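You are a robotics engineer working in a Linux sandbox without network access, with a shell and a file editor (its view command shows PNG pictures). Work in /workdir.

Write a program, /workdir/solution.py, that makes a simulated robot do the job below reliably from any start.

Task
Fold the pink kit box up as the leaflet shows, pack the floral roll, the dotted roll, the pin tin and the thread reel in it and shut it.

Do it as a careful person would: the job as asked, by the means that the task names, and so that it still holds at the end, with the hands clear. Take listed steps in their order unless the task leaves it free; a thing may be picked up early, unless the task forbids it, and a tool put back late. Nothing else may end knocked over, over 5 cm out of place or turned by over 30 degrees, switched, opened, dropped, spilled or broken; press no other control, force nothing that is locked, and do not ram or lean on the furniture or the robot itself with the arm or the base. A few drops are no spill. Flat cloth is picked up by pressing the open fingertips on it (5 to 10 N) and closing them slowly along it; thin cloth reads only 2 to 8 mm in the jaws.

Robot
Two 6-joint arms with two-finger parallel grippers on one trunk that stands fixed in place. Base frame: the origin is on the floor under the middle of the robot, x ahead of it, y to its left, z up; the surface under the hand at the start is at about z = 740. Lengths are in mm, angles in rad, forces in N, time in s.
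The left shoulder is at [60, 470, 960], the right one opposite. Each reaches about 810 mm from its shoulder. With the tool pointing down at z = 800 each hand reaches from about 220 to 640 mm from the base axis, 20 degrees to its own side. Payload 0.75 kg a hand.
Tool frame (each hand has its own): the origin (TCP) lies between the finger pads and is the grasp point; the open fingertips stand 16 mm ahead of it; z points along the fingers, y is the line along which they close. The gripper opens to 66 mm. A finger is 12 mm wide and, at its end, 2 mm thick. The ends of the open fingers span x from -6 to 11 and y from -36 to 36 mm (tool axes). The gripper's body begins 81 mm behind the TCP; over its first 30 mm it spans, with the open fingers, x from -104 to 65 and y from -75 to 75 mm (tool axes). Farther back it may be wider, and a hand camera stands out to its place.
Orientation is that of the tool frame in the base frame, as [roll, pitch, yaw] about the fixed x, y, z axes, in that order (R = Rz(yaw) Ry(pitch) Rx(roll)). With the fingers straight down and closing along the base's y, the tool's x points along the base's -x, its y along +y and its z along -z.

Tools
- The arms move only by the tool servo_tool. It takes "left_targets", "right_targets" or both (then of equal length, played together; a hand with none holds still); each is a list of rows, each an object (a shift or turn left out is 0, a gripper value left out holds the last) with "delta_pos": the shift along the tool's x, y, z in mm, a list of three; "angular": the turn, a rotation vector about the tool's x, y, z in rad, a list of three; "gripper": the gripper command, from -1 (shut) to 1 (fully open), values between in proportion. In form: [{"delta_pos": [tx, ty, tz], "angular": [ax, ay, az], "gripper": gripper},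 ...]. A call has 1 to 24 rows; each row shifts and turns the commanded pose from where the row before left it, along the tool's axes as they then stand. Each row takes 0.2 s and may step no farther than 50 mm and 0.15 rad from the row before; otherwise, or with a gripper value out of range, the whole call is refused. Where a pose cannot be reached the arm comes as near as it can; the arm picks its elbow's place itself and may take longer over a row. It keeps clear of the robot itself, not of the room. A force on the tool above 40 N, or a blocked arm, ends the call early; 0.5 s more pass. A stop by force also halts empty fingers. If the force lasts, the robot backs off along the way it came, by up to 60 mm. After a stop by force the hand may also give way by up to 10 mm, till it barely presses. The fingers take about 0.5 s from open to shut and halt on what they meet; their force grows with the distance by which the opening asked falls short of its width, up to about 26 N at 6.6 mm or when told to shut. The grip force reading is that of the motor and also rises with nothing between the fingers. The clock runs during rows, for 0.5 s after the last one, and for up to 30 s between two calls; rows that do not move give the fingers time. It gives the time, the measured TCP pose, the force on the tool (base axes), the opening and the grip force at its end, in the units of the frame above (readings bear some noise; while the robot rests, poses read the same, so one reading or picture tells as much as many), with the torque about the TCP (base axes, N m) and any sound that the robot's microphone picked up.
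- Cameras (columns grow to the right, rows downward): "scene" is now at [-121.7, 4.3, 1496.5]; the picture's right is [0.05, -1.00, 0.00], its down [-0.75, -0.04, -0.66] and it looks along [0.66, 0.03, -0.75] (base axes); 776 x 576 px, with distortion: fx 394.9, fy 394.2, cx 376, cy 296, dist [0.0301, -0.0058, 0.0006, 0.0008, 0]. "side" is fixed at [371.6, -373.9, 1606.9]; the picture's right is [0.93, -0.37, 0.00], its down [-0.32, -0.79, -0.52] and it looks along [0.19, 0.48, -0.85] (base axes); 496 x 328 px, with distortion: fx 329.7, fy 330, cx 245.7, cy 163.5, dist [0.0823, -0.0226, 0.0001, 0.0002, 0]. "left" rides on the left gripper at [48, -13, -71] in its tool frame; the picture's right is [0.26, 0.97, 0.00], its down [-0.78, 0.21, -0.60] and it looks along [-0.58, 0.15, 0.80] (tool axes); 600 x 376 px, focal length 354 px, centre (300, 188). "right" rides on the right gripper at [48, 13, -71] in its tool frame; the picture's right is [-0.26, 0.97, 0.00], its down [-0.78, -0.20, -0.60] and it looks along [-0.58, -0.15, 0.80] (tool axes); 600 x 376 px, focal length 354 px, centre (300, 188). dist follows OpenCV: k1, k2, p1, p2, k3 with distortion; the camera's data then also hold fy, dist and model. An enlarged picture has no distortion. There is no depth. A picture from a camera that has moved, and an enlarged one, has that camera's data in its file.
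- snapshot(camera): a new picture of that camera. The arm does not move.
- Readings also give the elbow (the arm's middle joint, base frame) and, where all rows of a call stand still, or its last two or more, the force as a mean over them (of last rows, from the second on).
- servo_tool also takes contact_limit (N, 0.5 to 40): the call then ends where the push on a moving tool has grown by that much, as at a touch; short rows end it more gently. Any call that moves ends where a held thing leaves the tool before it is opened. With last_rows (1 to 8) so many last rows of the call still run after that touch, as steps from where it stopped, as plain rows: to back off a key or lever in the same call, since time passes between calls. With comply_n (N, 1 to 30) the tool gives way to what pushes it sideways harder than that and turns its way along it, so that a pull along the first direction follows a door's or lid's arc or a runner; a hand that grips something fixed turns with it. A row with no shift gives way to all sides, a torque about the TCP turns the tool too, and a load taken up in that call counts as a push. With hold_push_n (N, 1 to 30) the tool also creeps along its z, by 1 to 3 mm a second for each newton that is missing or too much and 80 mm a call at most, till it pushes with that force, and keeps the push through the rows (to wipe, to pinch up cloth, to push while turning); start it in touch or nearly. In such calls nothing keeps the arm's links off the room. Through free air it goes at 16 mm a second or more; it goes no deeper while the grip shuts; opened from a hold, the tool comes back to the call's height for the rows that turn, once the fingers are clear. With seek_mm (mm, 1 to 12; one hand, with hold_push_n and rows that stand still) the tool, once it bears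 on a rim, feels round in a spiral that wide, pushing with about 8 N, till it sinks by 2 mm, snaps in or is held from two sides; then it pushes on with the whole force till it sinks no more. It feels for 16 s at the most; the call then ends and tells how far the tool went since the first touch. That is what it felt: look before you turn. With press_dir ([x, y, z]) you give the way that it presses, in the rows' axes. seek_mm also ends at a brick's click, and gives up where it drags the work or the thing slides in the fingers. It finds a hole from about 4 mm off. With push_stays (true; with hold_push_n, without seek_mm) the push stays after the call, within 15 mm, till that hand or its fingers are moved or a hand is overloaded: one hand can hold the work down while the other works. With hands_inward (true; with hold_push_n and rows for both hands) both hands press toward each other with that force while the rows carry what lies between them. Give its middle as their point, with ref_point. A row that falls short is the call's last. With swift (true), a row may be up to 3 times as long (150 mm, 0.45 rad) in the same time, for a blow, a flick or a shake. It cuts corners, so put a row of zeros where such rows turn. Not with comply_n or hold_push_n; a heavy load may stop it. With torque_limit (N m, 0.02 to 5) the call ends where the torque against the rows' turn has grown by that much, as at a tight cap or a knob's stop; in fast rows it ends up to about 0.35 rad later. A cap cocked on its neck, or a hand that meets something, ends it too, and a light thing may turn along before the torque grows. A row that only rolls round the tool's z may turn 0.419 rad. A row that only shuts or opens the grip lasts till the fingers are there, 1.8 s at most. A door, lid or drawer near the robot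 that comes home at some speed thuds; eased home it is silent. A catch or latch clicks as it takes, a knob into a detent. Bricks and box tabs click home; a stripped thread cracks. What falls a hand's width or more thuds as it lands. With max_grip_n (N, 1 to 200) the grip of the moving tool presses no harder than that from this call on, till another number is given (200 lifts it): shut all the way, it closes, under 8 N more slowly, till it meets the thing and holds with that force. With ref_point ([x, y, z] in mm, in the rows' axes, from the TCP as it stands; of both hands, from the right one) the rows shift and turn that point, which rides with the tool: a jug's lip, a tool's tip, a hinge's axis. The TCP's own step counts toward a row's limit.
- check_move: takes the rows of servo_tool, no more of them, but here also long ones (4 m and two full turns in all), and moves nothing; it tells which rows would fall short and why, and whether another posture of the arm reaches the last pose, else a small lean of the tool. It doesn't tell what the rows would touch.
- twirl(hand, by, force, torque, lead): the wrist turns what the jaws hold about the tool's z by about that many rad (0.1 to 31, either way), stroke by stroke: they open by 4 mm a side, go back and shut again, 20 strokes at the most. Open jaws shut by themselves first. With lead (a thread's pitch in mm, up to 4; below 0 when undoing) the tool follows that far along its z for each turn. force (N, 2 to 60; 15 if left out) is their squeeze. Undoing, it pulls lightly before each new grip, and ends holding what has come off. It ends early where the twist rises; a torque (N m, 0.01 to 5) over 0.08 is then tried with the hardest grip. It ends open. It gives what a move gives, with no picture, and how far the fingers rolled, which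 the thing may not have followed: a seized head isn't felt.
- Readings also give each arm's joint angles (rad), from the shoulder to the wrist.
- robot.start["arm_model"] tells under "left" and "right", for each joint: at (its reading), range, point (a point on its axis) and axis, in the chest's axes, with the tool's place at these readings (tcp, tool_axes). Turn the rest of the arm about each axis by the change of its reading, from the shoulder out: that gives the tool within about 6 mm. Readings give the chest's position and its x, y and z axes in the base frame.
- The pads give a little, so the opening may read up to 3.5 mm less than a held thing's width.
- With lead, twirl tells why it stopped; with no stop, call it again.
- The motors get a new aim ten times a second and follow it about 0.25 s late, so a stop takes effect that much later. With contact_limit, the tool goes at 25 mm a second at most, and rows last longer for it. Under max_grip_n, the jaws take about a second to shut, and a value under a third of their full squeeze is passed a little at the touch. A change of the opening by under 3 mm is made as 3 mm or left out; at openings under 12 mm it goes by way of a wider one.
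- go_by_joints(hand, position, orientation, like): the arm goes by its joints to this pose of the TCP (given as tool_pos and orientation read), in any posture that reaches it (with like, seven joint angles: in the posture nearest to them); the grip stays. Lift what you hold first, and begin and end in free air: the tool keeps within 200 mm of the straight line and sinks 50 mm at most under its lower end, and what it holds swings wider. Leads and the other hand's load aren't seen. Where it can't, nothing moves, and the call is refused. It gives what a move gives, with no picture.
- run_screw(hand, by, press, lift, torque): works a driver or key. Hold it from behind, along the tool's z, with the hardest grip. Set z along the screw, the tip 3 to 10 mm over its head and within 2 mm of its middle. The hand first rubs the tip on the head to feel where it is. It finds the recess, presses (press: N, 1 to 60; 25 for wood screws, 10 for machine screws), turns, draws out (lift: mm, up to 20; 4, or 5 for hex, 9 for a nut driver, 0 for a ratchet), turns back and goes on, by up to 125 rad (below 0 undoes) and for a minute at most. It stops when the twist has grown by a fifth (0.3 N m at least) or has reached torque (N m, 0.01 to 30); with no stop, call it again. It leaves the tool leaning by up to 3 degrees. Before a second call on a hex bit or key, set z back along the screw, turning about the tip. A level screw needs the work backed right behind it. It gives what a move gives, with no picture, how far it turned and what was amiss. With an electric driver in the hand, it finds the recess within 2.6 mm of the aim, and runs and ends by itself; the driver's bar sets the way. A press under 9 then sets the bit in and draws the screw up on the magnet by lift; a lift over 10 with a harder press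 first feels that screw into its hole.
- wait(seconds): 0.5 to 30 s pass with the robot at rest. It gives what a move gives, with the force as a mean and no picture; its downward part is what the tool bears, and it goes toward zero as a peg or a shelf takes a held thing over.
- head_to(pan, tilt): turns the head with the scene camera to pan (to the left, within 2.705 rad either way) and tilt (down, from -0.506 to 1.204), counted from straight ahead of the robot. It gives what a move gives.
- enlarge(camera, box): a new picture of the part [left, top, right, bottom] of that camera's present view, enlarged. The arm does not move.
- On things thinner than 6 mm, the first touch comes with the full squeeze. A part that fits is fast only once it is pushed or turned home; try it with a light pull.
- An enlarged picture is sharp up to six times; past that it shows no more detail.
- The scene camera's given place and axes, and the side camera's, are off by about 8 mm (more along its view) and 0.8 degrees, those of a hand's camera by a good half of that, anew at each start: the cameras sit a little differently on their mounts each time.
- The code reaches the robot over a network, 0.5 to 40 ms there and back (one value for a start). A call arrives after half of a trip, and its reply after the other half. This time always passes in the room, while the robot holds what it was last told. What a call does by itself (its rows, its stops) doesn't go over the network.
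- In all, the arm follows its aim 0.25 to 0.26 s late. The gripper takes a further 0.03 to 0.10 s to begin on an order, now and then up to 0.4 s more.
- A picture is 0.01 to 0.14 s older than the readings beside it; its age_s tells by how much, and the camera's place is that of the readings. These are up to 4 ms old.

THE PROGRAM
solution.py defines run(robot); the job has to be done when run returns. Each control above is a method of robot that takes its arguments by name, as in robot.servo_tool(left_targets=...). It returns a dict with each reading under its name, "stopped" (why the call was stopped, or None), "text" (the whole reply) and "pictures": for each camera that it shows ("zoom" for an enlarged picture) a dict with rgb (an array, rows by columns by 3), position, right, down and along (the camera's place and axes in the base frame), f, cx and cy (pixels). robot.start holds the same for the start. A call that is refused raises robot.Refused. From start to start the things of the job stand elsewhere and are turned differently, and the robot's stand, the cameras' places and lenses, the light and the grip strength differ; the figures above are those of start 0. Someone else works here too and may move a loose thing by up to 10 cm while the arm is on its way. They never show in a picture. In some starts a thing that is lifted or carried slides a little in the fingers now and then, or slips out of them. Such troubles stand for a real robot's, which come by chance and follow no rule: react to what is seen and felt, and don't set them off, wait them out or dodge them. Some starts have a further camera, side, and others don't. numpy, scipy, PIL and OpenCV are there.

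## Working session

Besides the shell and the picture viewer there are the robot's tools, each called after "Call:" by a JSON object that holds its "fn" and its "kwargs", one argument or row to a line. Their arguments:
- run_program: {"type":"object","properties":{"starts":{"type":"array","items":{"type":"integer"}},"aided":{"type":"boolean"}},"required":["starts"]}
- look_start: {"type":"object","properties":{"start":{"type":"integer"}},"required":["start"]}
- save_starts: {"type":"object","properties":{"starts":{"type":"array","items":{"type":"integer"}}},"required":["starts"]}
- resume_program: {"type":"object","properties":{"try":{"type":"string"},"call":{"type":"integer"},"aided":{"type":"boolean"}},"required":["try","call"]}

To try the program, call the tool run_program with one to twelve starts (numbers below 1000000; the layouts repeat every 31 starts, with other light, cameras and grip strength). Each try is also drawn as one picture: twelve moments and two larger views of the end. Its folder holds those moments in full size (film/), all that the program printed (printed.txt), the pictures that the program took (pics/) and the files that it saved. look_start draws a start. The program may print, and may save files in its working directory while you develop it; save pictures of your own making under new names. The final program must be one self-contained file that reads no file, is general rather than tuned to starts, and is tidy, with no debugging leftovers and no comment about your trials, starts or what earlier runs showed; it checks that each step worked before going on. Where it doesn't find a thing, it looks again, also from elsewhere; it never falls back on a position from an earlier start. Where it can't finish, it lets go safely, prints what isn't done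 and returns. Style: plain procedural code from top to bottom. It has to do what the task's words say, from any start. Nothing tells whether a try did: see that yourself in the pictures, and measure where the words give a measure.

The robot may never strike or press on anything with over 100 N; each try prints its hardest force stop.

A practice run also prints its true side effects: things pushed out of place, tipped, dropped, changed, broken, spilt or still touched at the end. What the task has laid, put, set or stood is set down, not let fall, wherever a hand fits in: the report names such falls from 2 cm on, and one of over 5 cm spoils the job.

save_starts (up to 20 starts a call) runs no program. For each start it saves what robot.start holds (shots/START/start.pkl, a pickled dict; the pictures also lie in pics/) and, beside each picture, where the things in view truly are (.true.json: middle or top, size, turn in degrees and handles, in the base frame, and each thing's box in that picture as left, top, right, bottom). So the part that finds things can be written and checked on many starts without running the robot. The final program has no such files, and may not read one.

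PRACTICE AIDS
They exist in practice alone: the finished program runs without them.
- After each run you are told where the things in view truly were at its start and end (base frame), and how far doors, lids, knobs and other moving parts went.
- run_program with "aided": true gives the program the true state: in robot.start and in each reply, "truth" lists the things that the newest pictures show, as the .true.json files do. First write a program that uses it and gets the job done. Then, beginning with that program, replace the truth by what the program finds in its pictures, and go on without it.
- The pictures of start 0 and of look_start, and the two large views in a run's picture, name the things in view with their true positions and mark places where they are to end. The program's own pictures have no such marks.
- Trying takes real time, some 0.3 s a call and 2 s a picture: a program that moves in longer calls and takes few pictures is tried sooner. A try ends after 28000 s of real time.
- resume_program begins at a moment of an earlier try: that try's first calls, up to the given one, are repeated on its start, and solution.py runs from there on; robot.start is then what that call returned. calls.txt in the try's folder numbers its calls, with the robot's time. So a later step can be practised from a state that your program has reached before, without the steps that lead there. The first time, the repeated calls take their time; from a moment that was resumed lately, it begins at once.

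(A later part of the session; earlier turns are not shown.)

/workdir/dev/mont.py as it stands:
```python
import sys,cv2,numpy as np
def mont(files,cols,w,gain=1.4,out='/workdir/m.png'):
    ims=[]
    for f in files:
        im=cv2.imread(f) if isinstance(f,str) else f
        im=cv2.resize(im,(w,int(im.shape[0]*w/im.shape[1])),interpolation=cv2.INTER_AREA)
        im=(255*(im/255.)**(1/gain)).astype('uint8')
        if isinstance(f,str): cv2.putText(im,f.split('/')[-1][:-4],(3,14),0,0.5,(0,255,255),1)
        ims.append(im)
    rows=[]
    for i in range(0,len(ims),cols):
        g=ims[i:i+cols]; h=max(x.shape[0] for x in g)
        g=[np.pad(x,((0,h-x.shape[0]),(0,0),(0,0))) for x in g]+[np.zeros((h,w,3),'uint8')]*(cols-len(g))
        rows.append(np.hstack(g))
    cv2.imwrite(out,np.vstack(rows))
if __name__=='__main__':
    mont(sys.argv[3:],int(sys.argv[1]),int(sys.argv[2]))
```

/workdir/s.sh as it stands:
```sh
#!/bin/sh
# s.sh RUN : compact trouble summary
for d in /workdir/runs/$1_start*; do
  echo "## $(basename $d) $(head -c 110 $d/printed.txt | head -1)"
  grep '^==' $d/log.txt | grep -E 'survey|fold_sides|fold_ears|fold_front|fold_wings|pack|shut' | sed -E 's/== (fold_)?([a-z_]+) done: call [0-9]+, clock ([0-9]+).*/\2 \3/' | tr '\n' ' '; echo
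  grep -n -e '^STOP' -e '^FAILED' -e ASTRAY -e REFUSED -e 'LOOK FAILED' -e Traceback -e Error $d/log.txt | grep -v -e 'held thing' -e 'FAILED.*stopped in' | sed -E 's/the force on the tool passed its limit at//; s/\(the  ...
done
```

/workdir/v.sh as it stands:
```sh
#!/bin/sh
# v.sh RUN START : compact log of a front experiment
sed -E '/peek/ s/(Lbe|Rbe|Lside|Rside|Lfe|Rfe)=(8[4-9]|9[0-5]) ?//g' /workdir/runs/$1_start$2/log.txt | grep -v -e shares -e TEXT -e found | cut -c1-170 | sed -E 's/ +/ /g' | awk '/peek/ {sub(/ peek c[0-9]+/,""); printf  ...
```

Call:
{"fn": "run_program", "kwargs": {
  "starts": [92,89,67,99,101,108,79,83],
  "aided": true
}}

```text
start 92: the program ran to its end; ended at 1133 s after 599 calls; force stops 0; side effects: none; picture: runs/078_start92/film.png
truly, at the start (base frame, mm): pink kit box middle [303.0, 237.0, 741.0], turned -108.0 degrees; floral roll middle [481.0, -52.0, 754.0], turned 36.0 degrees; pink kit box inside top [304.0, 237.0, 743.0], turned -108.0 degrees; dotted roll middle [438.0, -201.0, 754.0], turned -54.0 degrees; pin tin middle [324.0, -162.0, 750.0], turned -62.0 degrees; thread reel middle [301.0, -93.0, 757.0], turned -173.0 degrees; pink kit box right side middle [263.0, 120.0, 741.0], turned to 0.0 degrees (shut 90.0, open 0.0); pink kit box right front ear middle [167.0, 152.0, 741.0], turned to -0.0 degrees (shut 90.0, open 0.0); pink kit box right back ear middle [357.0, 88.0, 741.0], turned to 0.0 degrees (shut 90.0, open 0.0); pink kit box right lid wing middle [453.0, 67.0, 741.0], turned to 0.0 degrees (shut 90.0, open 0.0); pink kit box front wall middle [209.0, 269.0, 741.0], turned to -0.0 degrees (shut 90.0, open 0.0); pink kit box back wall middle [397.0, 206.0, 741.0],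 turned to -0.0 degrees (shut 90.0, open 0.0); pink kit box wall top middle [184.0, 277.0, 741.0], turned to -0.0 degrees (shut 90.0, open 0.0); pink kit box inner wall middle [160.0, 285.0, 741.0], turned to -0.0 degrees (shut 90.0, open 0.0); pink kit box lid middle [486.0, 176.0, 741.0], turned to 0.0 degrees (shut 90.0, open 0.0); pink kit box left side middle [342.0, 355.0, 741.0], turned to 0.0 degrees (shut 90.0, open 0.0)
truly, at the end (base frame, mm): pink kit box middle [405.0, 50.0, 741.0], turned 3.0 degrees; floral roll middle [464.0, 62.0, 757.0], turned 2.0 degrees; pink kit box inside top [405.0, 52.0, 743.0], turned 3.0 degrees; dotted roll middle [349.0, 52.0, 757.0], turned 4.0 degrees; pin tin middle [406.0, 33.0, 753.0], turned 5.0 degrees; thread reel middle [406.0, 79.0, 759.0], turned 94.0 degrees; pink kit box left front ear middle [337.0, -27.0, 764.0], turned to 89.6 degrees (shut 90.0, open 0.0); pink kit box wall top middle [409.0, -23.0, 786.0], turned to 94.9 degrees (shut 90.0, open 0.0); pink kit box front wall middle [410.0, -26.0, 764.0], turned to 89.4 degrees (shut 90.0, open 0.0); pink kit box inner wall middle [409.0, -19.0, 764.0], turned to 84.2 degrees (shut 90.0, open 0.0); pink kit box left back ear middle [325.0, 119.0, 764.0], turned to 89.6 degrees (shut 90.0, open 0.0); pink kit box back wall middle [400.0, 128.0, 764.0], turned to 87.4 degrees (shut 90.0, open 0.0); pink kit box lid flap middle [409.0, -15.0, 762.0], turned to 84.4 degrees (shut 90.0, open 0.0); pink kit box right front ear middle [482.0, -19.0, 764.0], turned to 89.6 degrees (shut 90.0, open 0.0); pink kit box right back ear middle [476.0, 128.0, 764.0], turned to 89.4 degrees (shut 90.0, open 0.0); pink kit box left side middle [304.0, 44.0, 764.0],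 turned to 89.8 degrees (shut 90.0, open 0.0)
truly, parts that move: pink kit box right side turns from 90 (shut) to 0 (open) degrees: 0 at the start, 0 to 139.5 on the way, 90.7 at the end; pink kit box right front ear turns from 90 (shut) to 0 (open) degrees: -0 at the start, -10.5 to 154.6 on the way, 89.6 at the end; pink kit box right back ear turns from 90 (shut) to 0 (open) degrees: 0 at the start, -10.5 to 144.2 on the way, 89.4 at the end; pink kit box right lid wing turns from 90 (shut) to 0 (open) degrees: 0 at the start, 0 to 159.5 on the way, 94.3 at the end; pink kit box front wall turns from 90 (shut) to 0 (open) degrees: -0 at the start, -0.1 to 90.6 on the way, 89.4 at the end; pink kit box back wall turns from 90 (shut) to 0 (open) degrees: -0 at the start, -0.8 to 90.6 on the way, 87.4 at the end; pink kit box wall top turns from 90 (shut) to 0 (open) degrees: -0 at the start, -0 to 97.5 on the way, 94.9 at the end; pink kit box inner wall turns from 90 (shut) to 0 (open) degrees: -0 at the start, -0 to 110.2 on the way, 84.2 at the end
The box is folded, packed and shut.

start 89: the program ran to its end; ended at 1003 s after 534 calls; force stops 0; side effects: none; picture: runs/078_start89/film.png
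truly, at the start (base frame, mm): pink kit box middle [315.0, 170.0, 741.0], turned -102.0 degrees; floral roll middle [422.0, -86.0, 754.0], turned 93.0 degrees; pink kit box inside top [316.0, 169.0, 743.0], turned -102.0 degrees; dotted roll middle [441.0, -198.0, 754.0], turned 52.0 degrees; pin tin middle [305.0, -154.0, 750.0], turned -84.0 degrees; thread reel middle [305.0, -61.0, 757.0], turned 176.0 degrees; pink kit box back wall middle [412.0, 149.0, 741.0], turned to -0.0 degrees (shut 90.0, open 0.0); pink kit box lid middle [504.0, 129.0, 741.0], turned to 0.0 degrees (shut 90.0, open 0.0); pink kit box right back ear middle [385.0, 28.0, 741.0], turned to 0.0 degrees (shut 90.0, open 0.0); pink kit box left back ear middle [437.0, 270.0, 741.0], turned to 0.0 degrees (shut 90.0, open 0.0); pink kit box right side middle [289.0, 48.0, 741.0], turned to 0.0 degrees (shut 90.0, open 0.0); pink kit box left side middle [341.0, 291.0, 741.0], turned to 0.0 degrees (shut 90.0, open 0.0); pink kit box right lid wing middle [483.0, 17.0, 741.0], turned to 0.0 degrees (shut 90.0, open 0.0); pink kit box left lid wing middle [531.0, 240.0, 741.0], turned to 0.0 degrees (shut 90.0, open 0.0); pink kit box front wall middle [218.0, 191.0, 741.0], turned to -0.0 degrees (shut 90.0, open 0.0); pink kit box wall top middle [192.0, 196.0, 741.0], turned to -0.0 degrees (shut 90.0, open 0.0)
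truly, at the end (base frame, mm): pink kit box middle [387.0, 65.0, 741.0], turned 0.0 degrees; floral roll middle [447.0, 75.0, 757.0], turned 179.0 degrees; pink kit box inside top [387.0, 67.0, 743.0], turned 0.0 degrees; dotted roll middle [327.0, 71.0, 757.0], turned -179.0 degrees; pin tin middle [387.0, 48.0, 753.0], turned 1.0 degrees; thread reel middle [389.0, 111.0, 760.0], turned -33.0 degrees; pink kit box left back ear middle [311.0, 138.0, 764.0], turned to 89.4 degrees (shut 90.0, open 0.0); pink kit box back wall middle [387.0, 143.0, 764.0], turned to 87.4 degrees (shut 90.0, open 0.0); pink kit box wall top middle [388.0, -8.0, 786.0], turned to 94.4 degrees (shut 90.0, open 0.0); pink kit box left front ear middle [314.0, -9.0, 764.0], turned to 89.6 degrees (shut 90.0, open 0.0); pink kit box front wall middle [388.0, -12.0, 764.0], turned to 89.4 degrees (shut 90.0, open 0.0); pink kit box inner wall middle [387.0, -5.0, 764.0], turned to 84.7 degrees (shut 90.0, open 0.0); pink kit box right back ear middle [462.0, 139.0, 764.0], turned to 89.4 degrees (shut 90.0, open 0.0); pink kit box lid flap middle [387.0, 0.0, 762.0], turned to 84.5 degrees (shut 90.0, open 0.0); pink kit box lid middle [387.0, 72.0, 783.0], turned to 95.1 degrees (shut 90.0, open 0.0); pink kit box left lid wing middle [293.0, 69.0, 766.0], turned to 99.3 degrees (shut 90.0, open 0.0)
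truly, parts that move: pink kit box back wall turns from 90 (shut) to 0 (open) degrees: -0 at the start, -0.7 to 90.6 on the way, 87.4 at the end; pink kit box lid turns from 90 (shut) to 0 (open) degrees: 0 at the start, -0.1 to 95.1 on the way, 95.1 at the end; pink kit box right back ear turns from 90 (shut) to 0 (open) degrees: 0 at the start, -10.3 to 155.8 on the way, 89.4 at the end; pink kit box left back ear turns from 90 (shut) to 0 (open) degrees: 0 at the start, -9.5 to 150.7 on the way, 89.4 at the end; pink kit box right side turns from 90 (shut) to 0 (open) degrees: 0 at the start, 0 to 139.4 on the way, 90.8 at the end; pink kit box left side turns from 90 (shut) to 0 (open) degrees: 0 at the start, 0 to 139 on the way, 89.8 at the end; pink kit box right lid wing turns from 90 (shut) to 0 (open) degrees: 0 at the start, 0 to 169.9 on the way, 101.2 at the end; pink kit box left lid wing turns from 90 (shut) to 0 (open) degrees: 0 at the start, 0 to 166.9 on the way, 99.3 at the end
The box is folded, packed and shut.

start 67: the program ran to its end; ended at 1141 s after 621 calls; force stops 0; side effects: none; picture: runs/078_start67/film.png
truly, at the start (base frame, mm): pink kit box middle [312.0, 300.0, 741.0], turned -81.0 degrees; floral roll middle [422.0, 34.0, 754.0], turned 33.0 degrees; pink kit box inside top [314.0, 300.0, 743.0], turned -81.0 degrees; dotted roll middle [392.0, -101.0, 754.0], turned 8.0 degrees; pin tin middle [288.0, -53.0, 750.0], turned -113.0 degrees; thread reel middle [277.0, 33.0, 757.0], turned -157.0 degrees; pink kit box back wall middle [410.0, 316.0, 741.0], turned to -0.0 degrees (shut 90.0, open 0.0); pink kit box right back ear middle [430.0, 193.0, 741.0], turned to 0.0 degrees (shut 90.0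, open 0.0); pink kit box lid middle [503.0, 331.0, 741.0], turned to 0.0 degrees (shut 90.0, open 0.0); pink kit box left back ear middle [390.0, 438.0, 741.0], turned to 0.0 degrees (shut 90.0, open 0.0); pink kit box right side middle [333.0, 177.0, 741.0], turned to 0.0 degrees (shut 90.0, open 0.0); pink kit box right lid wing middle [525.0, 219.0, 741.0], turned to 0.0 degrees (shut 90.0, open 0.0); pink kit box left side middle [292.0, 422.0, 741.0], turned to 0.0 degrees (shut 90.0, open 0.0); pink kit box left lid wing middle [488.0, 444.0, 741.0], turned to 0.0 degrees (shut 90.0, open 0.0); pink kit box front wall middle [215.0, 284.0, 741.0], turned to -0.0 degrees (shut 90.0, open 0.0); pink kit box lid flap middle [592.0, 346.0, 741.0], turned to 0.0 degrees (shut 90.0, open 0.0)
truly, at the end (base frame, mm): pink kit box middle [384.0, 59.0, 741.0], turned 3.0 degrees; floral roll middle [440.0, 70.0, 757.0], turned 3.0 degrees; pink kit box inside top [384.0, 61.0, 743.0], turned 3.0 degrees; dotted roll middle [324.0, 62.0, 757.0], turned 3.0 degrees; pin tin middle [384.0, 43.0, 753.0], turned 3.0 degrees; thread reel middle [381.0, 103.0, 760.0], turned -152.0 degrees; pink kit box left back ear middle [304.0, 129.0, 764.0], turned to 89.4 degrees (shut 90.0, open 0.0); pink kit box back wall middle [380.0, 137.0, 764.0], turned to 87.4 degrees (shut 90.0, open 0.0); pink kit box left front ear middle [315.0, -18.0, 764.0], turned to 89.6 degrees (shut 90.0, open 0.0); pink kit box wall top middle [388.0, -14.0, 786.0], turned to 94.1 degrees (shut 90.0, open 0.0); pink kit box front wall middle [388.0, -17.0, 764.0], turned to 89.4 degrees (shut 90.0, open 0.0); pink kit box inner wall middle [387.0, -10.0, 764.0], turned to 85.0 degrees (shut 90.0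, open 0.0); pink kit box lid flap middle [387.0, -6.0, 762.0], turned to 84.4 degrees (shut 90.0, open 0.0); pink kit box right back ear middle [455.0, 137.0, 763.0], turned to 89.5 degrees (shut 90.0, open 0.0); pink kit box right front ear middle [460.0, -10.0, 763.0], turned to 89.6 degrees (shut 90.0, open 0.0); pink kit box lid middle [383.0, 66.0, 783.0], turned to 95.2 degrees (shut 90.0, open 0.0)
truly, parts that move: pink kit box back wall turns from 90 (shut) to 0 (open) degrees: -0 at the start, -0.6 to 90.6 on the way, 87.4 at the end; pink kit box right back ear turns from 90 (shut) to 0 (open) degrees: 0 at the start, -11.3 to 150.8 on the way, 89.5 at the end; pink kit box lid turns from 90 (shut) to 0 (open) degrees: 0 at the start, -0.1 to 95.2 on the way, 95.2 at the end; pink kit box left back ear turns from 90 (shut) to 0 (open) degrees: 0 at the start, -4.9 to 154.2 on the way, 89.4 at the end; pink kit box right side turns from 90 (shut) to 0 (open) degrees: 0 at the start, 0 to 139.8 on the way, 91.4 at the end; pink kit box right lid wing turns from 90 (shut) to 0 (open) degrees: 0 at the start, 0 to 169.3 on the way, 100.8 at the end; pink kit box left side turns from 90 (shut) to 0 (open) degrees: 0 at the start, 0 to 136.8 on the way, 89.8 at the end; pink kit box left lid wing turns from 90 (shut) to 0 (open) degrees: 0 at the start, 0 to 172 on the way, 102.3 at the end
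The box is folded, packed and shut.

start 99: the program ran to its end; ended at 1116 s after 585 calls; force stops 0; side effects: none; picture: runs/078_start99/film.png
truly, at the start (base frame, mm): pink kit box middle [337.0, 288.0, 741.0], turned -66.0 degrees; floral roll middle [377.0, 52.0, 754.0], turned 144.0 degrees; pink kit box inside top [339.0, 288.0, 743.0], turned -66.0 degrees; dotted roll middle [492.0, -29.0, 754.0], turned -15.0 degrees; pin tin middle [269.0, -93.0, 750.0], turned -95.0 degrees; thread reel middle [270.0, 18.0, 757.0], turned 170.0 degrees; pink kit box left back ear middle [377.0, 441.0, 741.0], turned to 0.0 degrees (shut 90.0, open 0.0); pink kit box back wall middle [428.0, 328.0, 741.0], turned to -0.0 degrees (shut 90.0, open 0.0); pink kit box left lid wing middle [470.0, 472.0, 741.0], turned to 0.0 degrees (shut 90.0, open 0.0); pink kit box left side middle [287.0, 401.0, 741.0], turned to 0.0 degrees (shut 90.0, open 0.0); pink kit box right front ear middle [295.0, 133.0, 741.0], turned to -0.0 degrees (shut 90.0, open 0.0); pink kit box lid middle [514.0, 367.0, 741.0], turned to 0.0 degrees (shut 90.0, open 0.0); pink kit box right side middle [388.0, 174.0, 741.0], turned to 0.0 degrees (shut 90.0, open 0.0); pink kit box lid flap middle [595.0, 403.0, 741.0], turned to 0.0 degrees (shut 90.0, open 0.0); pink kit box right back ear middle [478.0, 215.0, 741.0], turned to 0.0 degrees (shut 90.0, open 0.0); pink kit box left front ear middle [194.0, 359.0, 741.0], turned to -0.0 degrees (shut 90.0, open 0.0)
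truly, at the end (base frame, mm): pink kit box middle [394.0, 62.0, 741.0], turned 1.0 degrees; floral roll middle [451.0, 55.0, 757.0], turned 0.0 degrees; pink kit box inside top [394.0, 64.0, 743.0], turned 1.0 degrees; dotted roll middle [336.0, 63.0, 757.0], turned 2.0 degrees; pin tin middle [392.0, 48.0, 753.0], turned 1.0 degrees; thread reel middle [392.0, 107.0, 760.0], turned 171.0 degrees; pink kit box left back ear middle [317.0, 134.0, 764.0], turned to 90.0 degrees (shut 90.0, open 0.0); pink kit box back wall middle [393.0, 140.0, 764.0], turned to 87.5 degrees (shut 90.0, open 0.0); pink kit box left front ear middle [322.0, -13.0, 764.0], turned to 89.6 degrees (shut 90.0, open 0.0); pink kit box wall top middle [395.0, -12.0, 786.0], turned to 94.3 degrees (shut 90.0, open 0.0); pink kit box front wall middle [395.0, -15.0, 764.0], turned to 89.4 degrees (shut 90.0, open 0.0); pink kit box inner wall middle [395.0, -8.0, 764.0], turned to 84.8 degrees (shut 90.0, open 0.0); pink kit box right back ear middle [468.0, 137.0, 763.0], turned to 89.8 degrees (shut 90.0, open 0.0); pink kit box lid flap middle [395.0, -3.0, 762.0], turned to 84.4 degrees (shut 90.0, open 0.0); pink kit box right front ear middle [468.0, -10.0, 763.0], turned to 89.6 degrees (shut 90.0, open 0.0); pink kit box lid middle [394.0, 69.0, 783.0], turned to 95.2 degrees (shut 90.0, open 0.0)
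truly, parts that move: pink kit box left back ear turns from 90 (shut) to 0 (open) degrees: 0 at the start, -2.7 to 153.9 on the way, 90 at the end; pink kit box back wall turns from 90 (shut) to 0 (open) degrees: -0 at the start, -0.5 to 90.6 on the way, 87.5 at the end; pink kit box left lid wing turns from 90 (shut) to 0 (open) degrees: 0 at the start, 0 to 172 on the way, 102.4 at the end; pink kit box left side turns from 90 (shut) to 0 (open) degrees: 0 at the start, 0 to 135.7 on the way, 89.7 at the end; pink kit box right front ear turns from 90 (shut) to 0 (open) degrees: -0 at the start, -10 to 153.3 on the way, 89.6 at the end; pink kit box lid turns from 90 (shut) to 0 (open) degrees: 0 at the start, -0.2 to 95.2 on the way, 95.2 at the end; pink kit box right side turns from 90 (shut) to 0 (open) degrees: 0 at the start, 0 to 139.2 on the way, 91.1 at the end; pink kit box lid flap turns from 90 (shut) to 0 (open) degrees: 0 at the start, 0 to 110.9 on the way, 84.4 at the end
The box is folded, packed and shut.

start 101: the program ran to its end; ended at 415 s after 236 calls; force stops 2, the hardest at 44 N; side effects: kit box is still touched; kit box left dust is still touched; picture: runs/078_start101/film.png
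truly, at the start (base frame, mm): pink kit box middle [320.0, 414.0, 741.0], turned 18.0 degrees; floral roll middle [435.0, 94.0, 754.0], turned 66.0 degrees; pink kit box inside top [320.0, 415.0, 743.0], turned 18.0 degrees; dotted roll middle [485.0, -51.0, 754.0], turned -147.0 degrees; pin tin middle [325.0, -6.0, 750.0], turned -87.0 degrees; thread reel middle [321.0, 75.0, 757.0], turned 166.0 degrees; pink kit box right side middle [439.0, 451.0, 741.0], turned to 0.0 degrees (shut 90.0, open 0.0); pink kit box right front ear middle [469.0, 354.0, 741.0], turned to -0.0 degrees (shut 90.0, open 0.0); pink kit box right back ear middle [409.0, 545.0, 741.0], turned to 0.0 degrees (shut 90.0, open 0.0); pink kit box front wall middle [350.0, 319.0, 741.0], turned to -0.0 degrees (shut 90.0, open 0.0); pink kit box back wall middle [290.0, 508.0, 741.0], turned to -0.0 degrees (shut 90.0, open 0.0); pink kit box wall top middle [358.0, 294.0, 741.0], turned to -0.0 degrees (shut 90.0, open 0.0); pink kit box inner wall middle [366.0, 270.0, 741.0], turned to 0.0 degrees (shut 90.0, open 0.0); pink kit box left side middle [202.0, 376.0, 741.0], turned to 0.0 degrees (shut 90.0, open 0.0); pink kit box right lid wing middle [370.0, 635.0, 741.0], turned to 0.0 degrees (shut 90.0, open 0.0); pink kit box lid middle [262.0, 598.0, 741.0], turned to 0.0 degrees (shut 90.0, open 0.0)
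truly, at the end (base frame, mm): pink kit box middle [325.0, 504.0, 992.0], turned 86.0 degrees; floral roll middle [574.0, -205.0, 754.0], turned -1.0 degrees; pink kit box inside top [324.0, 503.0, 992.0], turned 86.0 degrees; dotted roll middle [488.0, -203.0, 754.0], turned 178.0 degrees; pin tin middle [345.0, -241.0, 750.0], turned 0.0 degrees; thread reel middle [306.0, -166.0, 757.0], turned -166.0 degrees; pink kit box left side middle [321.0, 440.0, 903.0], turned to 74.7 degrees (shut 90.0, open 0.0); pink kit box left front ear middle [423.0, 435.0, 901.0], turned to -1.3 degrees (shut 90.0, open 0.0); pink kit box left back ear middle [223.0, 444.0, 904.0], turned to -1.4 degrees (shut 90.0, open 0.0); pink kit box front wall middle [425.0, 500.0, 990.0], turned to 0.0 degrees (shut 90.0, open 0.0); pink kit box back wall middle [226.0, 507.0, 994.0], turned to 3.1 degrees (shut 90.0, open 0.0); pink kit box wall top middle [450.0, 499.0, 990.0], turned to -0.0 degrees (shut 90.0, open 0.0); pink kit box inner wall middle [476.0, 497.0, 989.0], turned to 0.0 degrees (shut 90.0, open 0.0); pink kit box right side middle [328.0, 527.0, 1097.0], turned to 81.3 degrees (shut 90.0, open 0.0); pink kit box left lid wing middle [164.0, 520.0, 865.0], turned to -7.6 degrees (shut 90.0, open 0.0); pink kit box lid middle [167.0, 563.0, 970.0], turned to -60.3 degrees (shut 90.0, open 0.0)
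truly, parts that move: pink kit box right side turns from 90 (shut) to 0 (open) degrees: 0 at the start, 0 to 139.2 on the way, 81.3 at the end; pink kit box right front ear turns from 90 (shut) to 0 (open) degrees: -0 at the start, -9.9 to -0 on the way, -1.2 at the end; pink kit box right back ear turns from 90 (shut) to 0 (open) degrees: 0 at the start, -9.9 to 0 on the way, -1.3 at the end; pink kit box front wall turns from 90 (shut) to 0 (open) degrees: -0 at the start, -0 to 0.1 on the way, 0 at the end; pink kit box back wall turns from 90 (shut) to 0 (open) degrees: -0 at the start, -2 to 3.1 on the way, 3.1 at the end; pink kit box wall top turns from 90 (shut) to 0 (open) degrees: -0 at the start, -0 to -0 on the way, -0 at the end; pink kit box inner wall turns from 90 (shut) to 0 (open) degrees: 0 at the start, 0 to 0 on the way, 0 at the end; pink kit box left side turns from 90 (shut) to 0 (open) degrees: 0 at the start, 0 to 134.7 on the way, 74.7 at the end
Gave up, as the box could not be made out. Not done: raising the sides, turning the ears in, folding the front wall, folding the lid's wings and flap, packing the things, shutting the lid.

start 108: the program ran to its end; ended at 1076 s after 583 calls; force stops 0; side effects: none; picture: runs/078_start108/film.png
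truly, at the start (base frame, mm): pink kit box middle [334.0, 178.0, 741.0], turned 23.0 degrees; floral roll middle [436.0, -90.0, 754.0], turned 105.0 degrees; pink kit box inside top [334.0, 180.0, 743.0], turned 23.0 degrees; dotted roll middle [411.0, -193.0, 754.0], turned -160.0 degrees; pin tin middle [274.0, -190.0, 750.0], turned -102.0 degrees; thread reel middle [286.0, -54.0, 757.0], turned -148.0 degrees; pink kit box left side middle [220.0, 130.0, 741.0], turned to 0.0 degrees (shut 90.0, open 0.0); pink kit box left front ear middle [259.0, 36.0, 741.0], turned to -0.0 degrees (shut 90.0, open 0.0); pink kit box front wall middle [373.0, 87.0, 741.0], turned to -0.0 degrees (shut 90.0, open 0.0); pink kit box wall top middle [383.0, 63.0, 741.0], turned to -0.0 degrees (shut 90.0, open 0.0); pink kit box left back ear middle [182.0, 221.0, 741.0], turned to 0.0 degrees (shut 90.0, open 0.0); pink kit box inner wall middle [393.0, 39.0, 741.0], turned to 0.0 degrees (shut 90.0, open 0.0); pink kit box back wall middle [296.0, 270.0, 741.0], turned to -0.0 degrees (shut 90.0, open 0.0); pink kit box right side middle [449.0, 226.0, 741.0], turned to 0.0 degrees (shut 90.0, open 0.0); pink kit box right front ear middle [488.0, 132.0, 741.0], turned to -0.0 degrees (shut 90.0, open 0.0); pink kit box left lid wing middle [153.0, 315.0, 741.0], turned to 0.0 degrees (shut 90.0, open 0.0)
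truly, at the end (base frame, mm): pink kit box middle [399.0, 53.0, 741.0], turned 1.0 degrees; floral roll middle [459.0, 62.0, 757.0], turned -179.0 degrees; pink kit box inside top [399.0, 55.0, 743.0], turned 1.0 degrees; dotted roll middle [341.0, 56.0, 757.0], turned 1.0 degrees; pin tin middle [402.0, 38.0, 753.0], turned 1.0 degrees; thread reel middle [399.0, 95.0, 760.0], turned 0.0 degrees; pink kit box left front ear middle [326.0, -21.0, 764.0], turned to 89.6 degrees (shut 90.0, open 0.0); pink kit box wall top middle [399.0, -21.0, 786.0], turned to 94.7 degrees (shut 90.0, open 0.0); pink kit box left back ear middle [322.0, 125.0, 764.0], turned to 89.5 degrees (shut 90.0, open 0.0); pink kit box back wall middle [398.0, 131.0, 764.0], turned to 87.4 degrees (shut 90.0, open 0.0); pink kit box front wall middle [400.0, -24.0, 764.0], turned to 89.4 degrees (shut 90.0, open 0.0); pink kit box inner wall middle [399.0, -17.0, 764.0], turned to 84.4 degrees (shut 90.0, open 0.0); pink kit box lid flap middle [399.0, -12.0, 762.0], turned to 84.4 degrees (shut 90.0, open 0.0); pink kit box right back ear middle [474.0, 127.0, 764.0], turned to 89.5 degrees (shut 90.0, open 0.0); pink kit box right front ear middle [472.0, -20.0, 764.0], turned to 89.6 degrees (shut 90.0, open 0.0); pink kit box lid middle [399.0, 60.0, 783.0], turned to 95.2 degrees (shut 90.0, open 0.0)
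truly, parts that move: pink kit box left side turns from 90 (shut) to 0 (open) degrees: 0 at the start, 0 to 139.4 on the way, 89.8 at the end; pink kit box left front ear turns from 90 (shut) to 0 (open) degrees: -0 at the start, -10.4 to 149.5 on the way, 89.6 at the end; pink kit box front wall turns from 90 (shut) to 0 (open) degrees: -0 at the start, -0.1 to 91 on the way, 89.4 at the end; pink kit box wall top turns from 90 (shut) to 0 (open) degrees: -0 at the start, -0 to 94.9 on the way, 94.7 at the end; pink kit box left back ear turns from 90 (shut) to 0 (open) degrees: 0 at the start, -10.4 to 157.7 on the way, 89.5 at the end; pink kit box inner wall turns from 90 (shut) to 0 (open) degrees: 0 at the start, -0.1 to 111.5 on the way, 84.4 at the end; pink kit box back wall turns from 90 (shut) to 0 (open) degrees: -0 at the start, -0.1 to 90.7 on the way, 87.4 at the end; pink kit box right side turns from 90 (shut) to 0 (open) degrees: 0 at the start, 0 to 138.5 on the way, 90.4 at the end
The box is folded, packed and shut.

start 79: the program ran to its end; ended at 1060 s after 563 calls; force stops 0; side effects: none; picture: runs/078_start79/film.png
truly, at the start (base frame, mm): pink kit box middle [340.0, 295.0, 741.0], turned -19.0 degrees; floral roll middle [448.0, 28.0, 754.0], turned -97.0 degrees; pink kit box inside top [340.0, 297.0, 743.0], turned -19.0 degrees; dotted roll middle [428.0, -77.0, 754.0], turned 6.0 degrees; pin tin middle [329.0, -104.0, 750.0], turned -64.0 degrees; thread reel middle [261.0, -6.0, 757.0], turned -179.0 degrees; pink kit box inner wall middle [291.0, 153.0, 741.0], turned to 0.0 degrees (shut 90.0, open 0.0); pink kit box wall top middle [299.0, 177.0, 741.0], turned to -0.0 degrees (shut 90.0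, open 0.0); pink kit box back wall middle [372.0, 389.0, 741.0], turned to -0.0 degrees (shut 90.0, open 0.0); pink kit box front wall middle [308.0, 201.0, 741.0], turned to -0.0 degrees (shut 90.0, open 0.0); pink kit box right front ear middle [424.0, 159.0, 741.0], turned to -0.0 degrees (shut 90.0, open 0.0); pink kit box right back ear middle [489.0, 349.0, 741.0], turned to 0.0 degrees (shut 90.0, open 0.0); pink kit box lid middle [402.0, 478.0, 741.0], turned to 0.0 degrees (shut 90.0, open 0.0); pink kit box right side middle [457.0, 255.0, 741.0], turned to 0.0 degrees (shut 90.0, open 0.0); pink kit box right lid wing middle [511.0, 444.0, 741.0], turned to 0.0 degrees (shut 90.0, open 0.0); pink kit box left back ear middle [254.0, 428.0, 741.0], turned to 0.0 degrees (shut 90.0, open 0.0)
truly, at the end (base frame, mm): pink kit box middle [382.0, 54.0, 741.0], turned 2.0 degrees; floral roll middle [439.0, 61.0, 757.0], turned 2.0 degrees; pink kit box inside top [382.0, 56.0, 743.0], turned 2.0 degrees; dotted roll middle [324.0, 56.0, 757.0], turned 2.0 degrees; pin tin middle [382.0, 39.0, 753.0], turned 1.0 degrees; thread reel middle [384.0, 92.0, 760.0], turned -55.0 degrees; pink kit box left front ear middle [311.0, -21.0, 764.0], turned to 89.6 degrees (shut 90.0, open 0.0); pink kit box wall top middle [384.0, -20.0, 786.0], turned to 94.9 degrees (shut 90.0, open 0.0); pink kit box left back ear middle [304.0, 125.0, 764.0], turned to 90.1 degrees (shut 90.0, open 0.0); pink kit box back wall middle [380.0, 132.0, 764.0], turned to 87.5 degrees (shut 90.0, open 0.0); pink kit box front wall middle [384.0, -23.0, 764.0], turned to 89.4 degrees (shut 90.0, open 0.0); pink kit box inner wall middle [384.0, -16.0, 764.0], turned to 84.2 degrees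 (shut 90.0, open 0.0); pink kit box lid flap middle [384.0, -11.0, 762.0], turned to 84.4 degrees (shut 90.0, open 0.0); pink kit box right back ear middle [456.0, 129.0, 763.0], turned to 90.5 degrees (shut 90.0, open 0.0); pink kit box right front ear middle [456.0, -17.0, 763.0], turned to 89.6 degrees (shut 90.0, open 0.0); pink kit box lid middle [382.0, 61.0, 783.0], turned to 95.1 degrees (shut 90.0, open 0.0)
truly, parts that move: pink kit box inner wall turns from 90 (shut) to 0 (open) degrees: 0 at the start, 0 to 110.8 on the way, 84.2 at the end; pink kit box wall top turns from 90 (shut) to 0 (open) degrees: -0 at the start, -0 to 95 on the way, 94.9 at the end; pink kit box back wall turns from 90 (shut) to 0 (open) degrees: -0 at the start, -0.7 to 90.7 on the way, 87.5 at the end; pink kit box front wall turns from 90 (shut) to 0 (open) degrees: -0 at the start, -0.1 to 91.8 on the way, 89.4 at the end; pink kit box right front ear turns from 90 (shut) to 0 (open) degrees: -0 at the start, -9.9 to 155.2 on the way, 89.6 at the end; pink kit box right back ear turns from 90 (shut) to 0 (open) degrees: 0 at the start, -9.9 to 160.2 on the way, 90.5 at the end; pink kit box lid turns from 90 (shut) to 0 (open) degrees: 0 at the start, -0.1 to 95.1 on the way, 95.1 at the end; pink kit box right side turns from 90 (shut) to 0 (open) degrees: 0 at the start, 0 to 139.2 on the way, 91.5 at the end
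The box is folded, packed and shut.

start 83: the program ran to its end; ended at 1045 s after 566 calls; force stops 0; side effects: none; picture: runs/078_start83/film.png
truly, at the start (base frame, mm): pink kit box middle [330.0, 330.0, 741.0], turned -93.0 degrees; floral roll middle [461.0, 79.0, 754.0], turned 151.0 degrees; pink kit box inside top [332.0, 329.0, 743.0], turned -93.0 degrees; dotted roll middle [428.0, -51.0, 754.0], turned -93.0 degrees; pin tin middle [298.0, 6.0, 750.0], turned -91.0 degrees; thread reel middle [276.0, 87.0, 757.0], turned -153.0 degrees; pink kit box left side middle [336.0, 454.0, 741.0], turned to 0.0 degrees (shut 90.0, open 0.0); pink kit box left back ear middle [435.0, 448.0, 741.0], turned to 0.0 degrees (shut 90.0, open 0.0); pink kit box back wall middle [429.0, 325.0, 741.0], turned to -0.0 degrees (shut 90.0, open 0.0); pink kit box left front ear middle [235.0, 458.0, 741.0], turned to -0.0 degrees (shut 90.0, open 0.0); pink kit box front wall middle [231.0, 334.0, 741.0], turned to -0.0 degrees (shut 90.0, open 0.0); pink kit box wall top middle [205.0, 336.0, 741.0], turned to -0.0 degrees (shut 90.0, open 0.0); pink kit box left lid wing middle [532.0, 434.0, 741.0], turned to 0.0 degrees (shut 90.0, open 0.0); pink kit box lid middle [523.0, 320.0, 741.0], turned to 0.0 degrees (shut 90.0, open 0.0); pink kit box inner wall middle [180.0, 337.0, 741.0], turned to 0.0 degrees (shut 90.0, open 0.0); pink kit box right side middle [324.0, 205.0, 741.0], turned to 0.0 degrees (shut 90.0, open 0.0)
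truly, at the end (base frame, mm): pink kit box middle [400.0, 53.0, 741.0], turned 0.0 degrees; floral roll middle [459.0, 58.0, 757.0], turned 179.0 degrees; pink kit box inside top [400.0, 55.0, 743.0], turned 0.0 degrees; dotted roll middle [341.0, 58.0, 757.0], turned -1.0 degrees; pin tin middle [399.0, 36.0, 753.0], turned -1.0 degrees; thread reel middle [400.0, 97.0, 760.0], turned -125.0 degrees; pink kit box left back ear middle [324.0, 127.0, 764.0], turned to 89.4 degrees (shut 90.0, open 0.0); pink kit box wall top middle [399.0, -20.0, 786.0], turned to 94.8 degrees (shut 90.0, open 0.0); pink kit box left front ear middle [326.0, -20.0, 764.0], turned to 89.6 degrees (shut 90.0, open 0.0); pink kit box back wall middle [400.0, 131.0, 764.0], turned to 87.4 degrees (shut 90.0, open 0.0); pink kit box front wall middle [399.0, -24.0, 764.0], turned to 89.4 degrees (shut 90.0, open 0.0); pink kit box inner wall middle [399.0, -17.0, 764.0], turned to 84.2 degrees (shut 90.0, open 0.0); pink kit box lid flap middle [399.0, -12.0, 762.0], turned to 84.4 degrees (shut 90.0, open 0.0); pink kit box right front ear middle [472.0, -21.0, 764.0], turned to 89.6 degrees (shut 90.0, open 0.0); pink kit box right back ear middle [476.0, 126.0, 764.0], turned to 89.4 degrees (shut 90.0, open 0.0); pink kit box left lid wing middle [305.0, 59.0, 766.0], turned to 98.1 degrees (shut 90.0, open 0.0)
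truly, parts that move: pink kit box left side turns from 90 (shut) to 0 (open) degrees: 0 at the start, 0 to 136.3 on the way, 89.8 at the end; pink kit box left back ear turns from 90 (shut) to 0 (open) degrees: 0 at the start, -3.9 to 149.5 on the way, 89.4 at the end; pink kit box back wall turns from 90 (shut) to 0 (open) degrees: -0 at the start, -0.5 to 90.6 on the way, 87.4 at the end; pink kit box left front ear turns from 90 (shut) to 0 (open) degrees: -0 at the start, -4 to 142.2 on the way, 89.6 at the end; pink kit box front wall turns from 90 (shut) to 0 (open) degrees: -0 at the start, -0.1 to 90.6 on the way, 89.4 at the end; pink kit box wall top turns from 90 (shut) to 0 (open) degrees: -0 at the start, -0 to 94.9 on the way, 94.8 at the end; pink kit box left lid wing turns from 90 (shut) to 0 (open) degrees: 0 at the start, 0 to 165.2 on the way, 98.1 at the end; pink kit box lid turns from 90 (shut) to 0 (open) degrees: 0 at the start, -0.1 to 95.2 on the way, 95.2 at the end
The box is folded, packed and shut.
```

```bash
cd /workdir; ./s.sh 078 5 | grep -v '^survey'; ./v.sh 078 101 | tail -32 | cut -c1-170; ls runs/078_start101/pics | tail -22 | tr '\n' ' '
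```

```text
## 078_start101 Gave up, as the box could not be made out. Not done: raising the sides, turning the ears in, folding the front
10:ASTRAY left [304.3 394.9 862.5] [305.6 392.7 864.9]
11:FAILED travel the arm did not follow
126:STOP stopped in row 5 (left hand):  41 N 
150:STOP stopped in row 17 (left hand):  44 N 
154:LOOK FAILED 0
## 078_start108 The box is folded, packed and shut.
## 078_start67 The box is folded, packed and shut.
## 078_start79 The box is folded, packed and shut.
## 078_start83 The box is folded, packed and shut.
## 078_start89 The box is folded, packed and shut.
## 078_start92 The box is folded, packed and shut.
72:FAILED shift the thread reel is not between the fingers
87:FAILED shift something is under the fingers
## 078_start99 The box is folded, packed and shut.
stroke left side from 0 goal 137 cost 1.2 at 0
 grazing -2.7
 bears 24
 bite 58.6 | t-2.5 w58.3 g7 l4 z26 I(-0.3 -0.1) foot 1.0
 lift | t16.5 w56.3 g13 l8 z28 I(-0.2 -0.6) foot 1.0
 top 52.7 | t42.4 w38.9 g0 l4 z24 I(-0.1 -0.9) foot 1.0  => Lside=8 Rside=81
 c178 t330 box 400 231 -0.7 (-4 +3 +0) Lside=8(8)
stroke left side from 8 goal 137 cost 1.4 at -1
 bears 21
 bite 58.5 | t-1.5 w57.0 g6 l4 z30 I(0.8 -0.4) foot 1.1
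STOP stopped in row 5 (left hand): the force on the tool passed its limit at 41 N (the readings are from after the stop); the commanded pose is now the measured one
FAILED stroke stopped in row 5 (left hand): the force on the tool passed its limit at 41 N (the readings are from after the stop); the commanded pose is now the measured 
 c191 t348 box 409 233 0.3 (-4 +4 +0) Lside=10(11)
stroke left side from 10 goal 137 cost 1.4 at 1
 bears 27
 bite 58.4 | t-1.5 w56.5 g7 l5 z30 I(1.0 -0.3) foot 1.2
 lift | t17.2 w48.6 g10 l9 z24 I(3.8 -0.7) foot 1.2
 top 50.1 | t44.1 w44.7 g10 l11 z26 I(4.5 -0.7) foot 1.2  => Lside=61 Rside=81
 c204 t368 box 416 232 -0.0 (-4 +3 +1) Lside=26(27)
stroke left side from 26 goal 137 cost 1.2 at 0
 bears 22
 bite 58.2 | t-1.9 w55.9 g6 l0 z25 I(0.2 -0.6) foot 1.0
 top 44.0 | t42.9 w36.3 g0 l1 z27 I(0.7 -1.2) foot 1.0  => Lside=98 Rside=81
 c215 t386 box 416 233 -0.0 (-4 +4 +1) Lside=50(51)
stroke left side from 50 goal 137 cost 1.2 at 0
 bears 21
 bite 50.6 | t-1.7 w46.4 g3 l1 z26 I(1.5 -0.1) foot 1.0
STOP stopped in row 17 (left hand): the force on the tool passed its limit at 44 N (the readings are from after the stop); the commanded pose is now the measured one
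FAILED stroke stopped in row 17 (left hand): the force on the tool passed its limit at 44 N (the readings are from after the stop); the commanded pose is now the measured
LOOK FAILED 0
LOOK FAILED 1
LOOK FAILED 2
250_zoom.json 250_zoom.png 251_left.json 251_left.png 264_zoom.json 264_zoom.png 265_left.json 265_left.png 266_zoom.json 266_zoom.png 267_zoom.json 267_zoom.png 268_left.json 268_left.png 270_zoom.json 270_zoom.png 271_zoom.json 271_zoom.png 272_left.json 272_left.png 273_zoom.json 273_zoom.png 
```

```bash
cd /workdir; sed -n '212,236p' runs/078_start101/calls.txt | tr '\n' ';'; echo; sed -n '145,160p' runs/078_start101/log.txt | cut -c1-160; cd runs/078_start101/pics; ls *.png | tail -14 | tr '\n' ' '; cd /workdir; python3 dev/mont.py 2 600 runs/078_start101/pics/{264_zoom,265_left,267_zoom,268_left}.png
```

```text
212 381.0 s servo_tool;213 385.8 s servo_tool;214 385.8 s enlarge;215 385.8 s snapshot;216 387.7 s servo_tool;217 389.3 s servo_tool;218 390.6 s servo_tool;219 391.9 s servo_tool;220 393.6 s servo_tool;221 398.4 s servo_tool;222 399.1 s go_by_joints;223 399.9 s go_by_joints;224 400.8 s servo_tool;225 406.1 s servo_tool;226 407.0 s servo_tool;227 407.0 s enlarge;228 407.1 s snapshot;229 407.8 s enlarge;230 408.2 s enlarge;231 408.2 s snapshot;232 412.9 s servo_tool;233 413.0 s enlarge;234 413.3 s enlarge;235 413.4 s snapshot;236 415.0 s enlarge;
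  c215 t386 box 416 233 -0.0 (-4 +4 +1) Lside=50(51)
stroke left side from 50 goal 137 cost 1.2 at 0
   bears 21
   bite 50.6 | t-1.7 w46.4 g3 l1 z26 I(1.5 -0.1) foot 1.0
  TEXT c221 stopped in row 17 (left hand): the force on the tool passed its limit at 44 N (the readings are from after the stop); the commanded pose is now the 
STOP stopped in row 17 (left hand): the force on the tool passed its limit at 44 N (the readings are from after the stop); the commanded pose is now the measure
FAILED stroke stopped in row 17 (left hand): the force on the tool passed its limit at 44 N (the readings are from after the stop); the commanded pose is now th
   shares [8. 0.]
   shares [8.]
LOOK FAILED 0
   shares [13.  0.]
   shares [19.]
LOOK FAILED 1
   shares [2. 0.]
   shares [2.]
LOOK FAILED 2
238_zoom.png 239_left.png 247_zoom.png 250_zoom.png 251_left.png 264_zoom.png 265_left.png 266_zoom.png 267_zoom.png 268_left.png 270_zoom.png 271_zoom.png 272_left.png 273_zoom.png 
```

View /workdir/m.png

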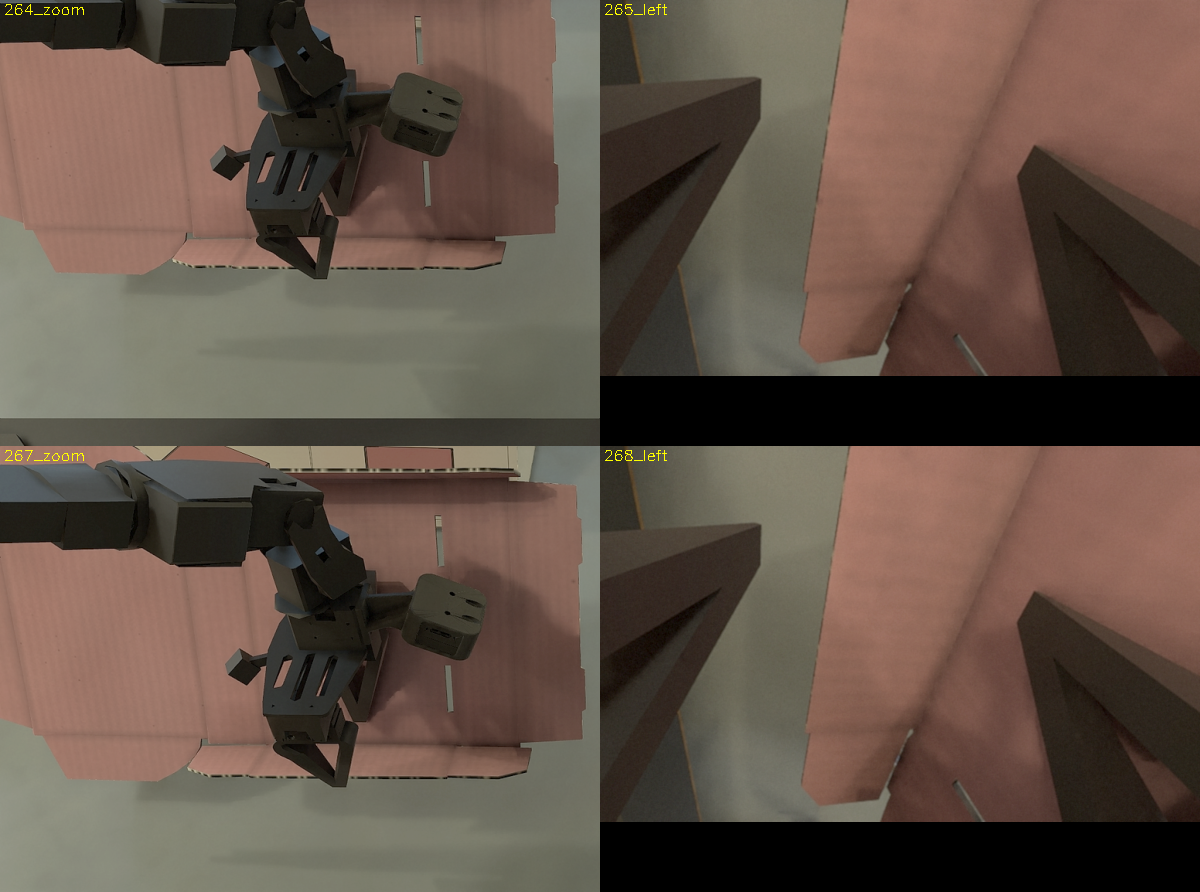

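```bash
cd /workdir; python3 - <<'EOF'
from PIL import Image
a=[Image.open(f'runs/078_start101/pics/{n}_left.png').crop((395,125,475,205)).resize((400,400),Image.BICUBIC) for n in (251,265)]
m=Image.new('RGB',(800,400)); m.paste(a[0],(0,0)); m.paste(a[1],(400,0)); m.save('m.png')
EOF
./v.sh 075 39 | tail -11 | cut -c1-130; ./v.sh 076 46 | tail -11 | cut -c1-130; grep -h -E '^   top ' runs/07[6-8]_*/log.txt | sed -E 's/.* z(-?[0-9]+) .*/\1/' | sort -n | uniq -c | awk '{printf "%s:%s ",$2,$1}'
```

```text
 c356 t717 box 404 62 1.4 (-1 +2 +0) Lwg=7(7)
stroke left lid wing from 7 goal 137 cost 1.4 at -1
 bears 20
 bite 51.4 | t-1.4 w48.8 g6 l3 z37 I(1.5 -0.3) foot 0.5
 lift | t17.4 w46.8 g13 l9 z31 I(1.5 -0.7) foot 0.5
 top 42.8 | t43.3 w41.2 g9 l9 z36 I(1.9 -1.1) foot 0.5  => Lwg=67 
STOP stopped in row 2 (left hand): the force on the tool passed its limit at 49 N (the readings are from after the stop); the comm
FAILED stroke stopped in row 2 (left hand): the force on the tool passed its limit at 49 N (the readings are from after the stop);
LOOK FAILED 0
LOOK FAILED 1
LOOK FAILED 2
 bite 51.3 | t-1.9 w49.1 g4 l3 z25 I(1.3 0.0) foot 0.7
 lift | t16.7 w46.8 g12 l11 z29 I(0.8 -0.5) foot 0.7
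 top 42.8 | t43.3 w40.6 g9 l10 z31 I(1.4 -0.6) foot 0.7  => Lwg=69 
 c368 t723 box 417 59 -0.5 (-2 +1 +0) top=85(91!) Lwg=34(33)
stroke left lid wing from 34 goal 137 cost 1.3 at 0
 bears 22
 bite 53.2 | t-2.2 w51.5 g6 l-3 z24 I(-0.6 0.2) foot 0.6
 top 27.9 | t42.4 w20.3 g0 l3 z28 I(0.0 -0.6) foot 0.6  => Lwg=124 
LOOK FAILED 0
LOOK FAILED 1
LOOK FAILED 2
11:1 13:1 14:1 15:1 16:1 17:7 18:18 19:30 20:31 21:43 22:45 23:23 24:36 25:31 26:43 27:22 28:36 29:22 30:27 31:16 32:7 33:5 34:2 35:1 
```

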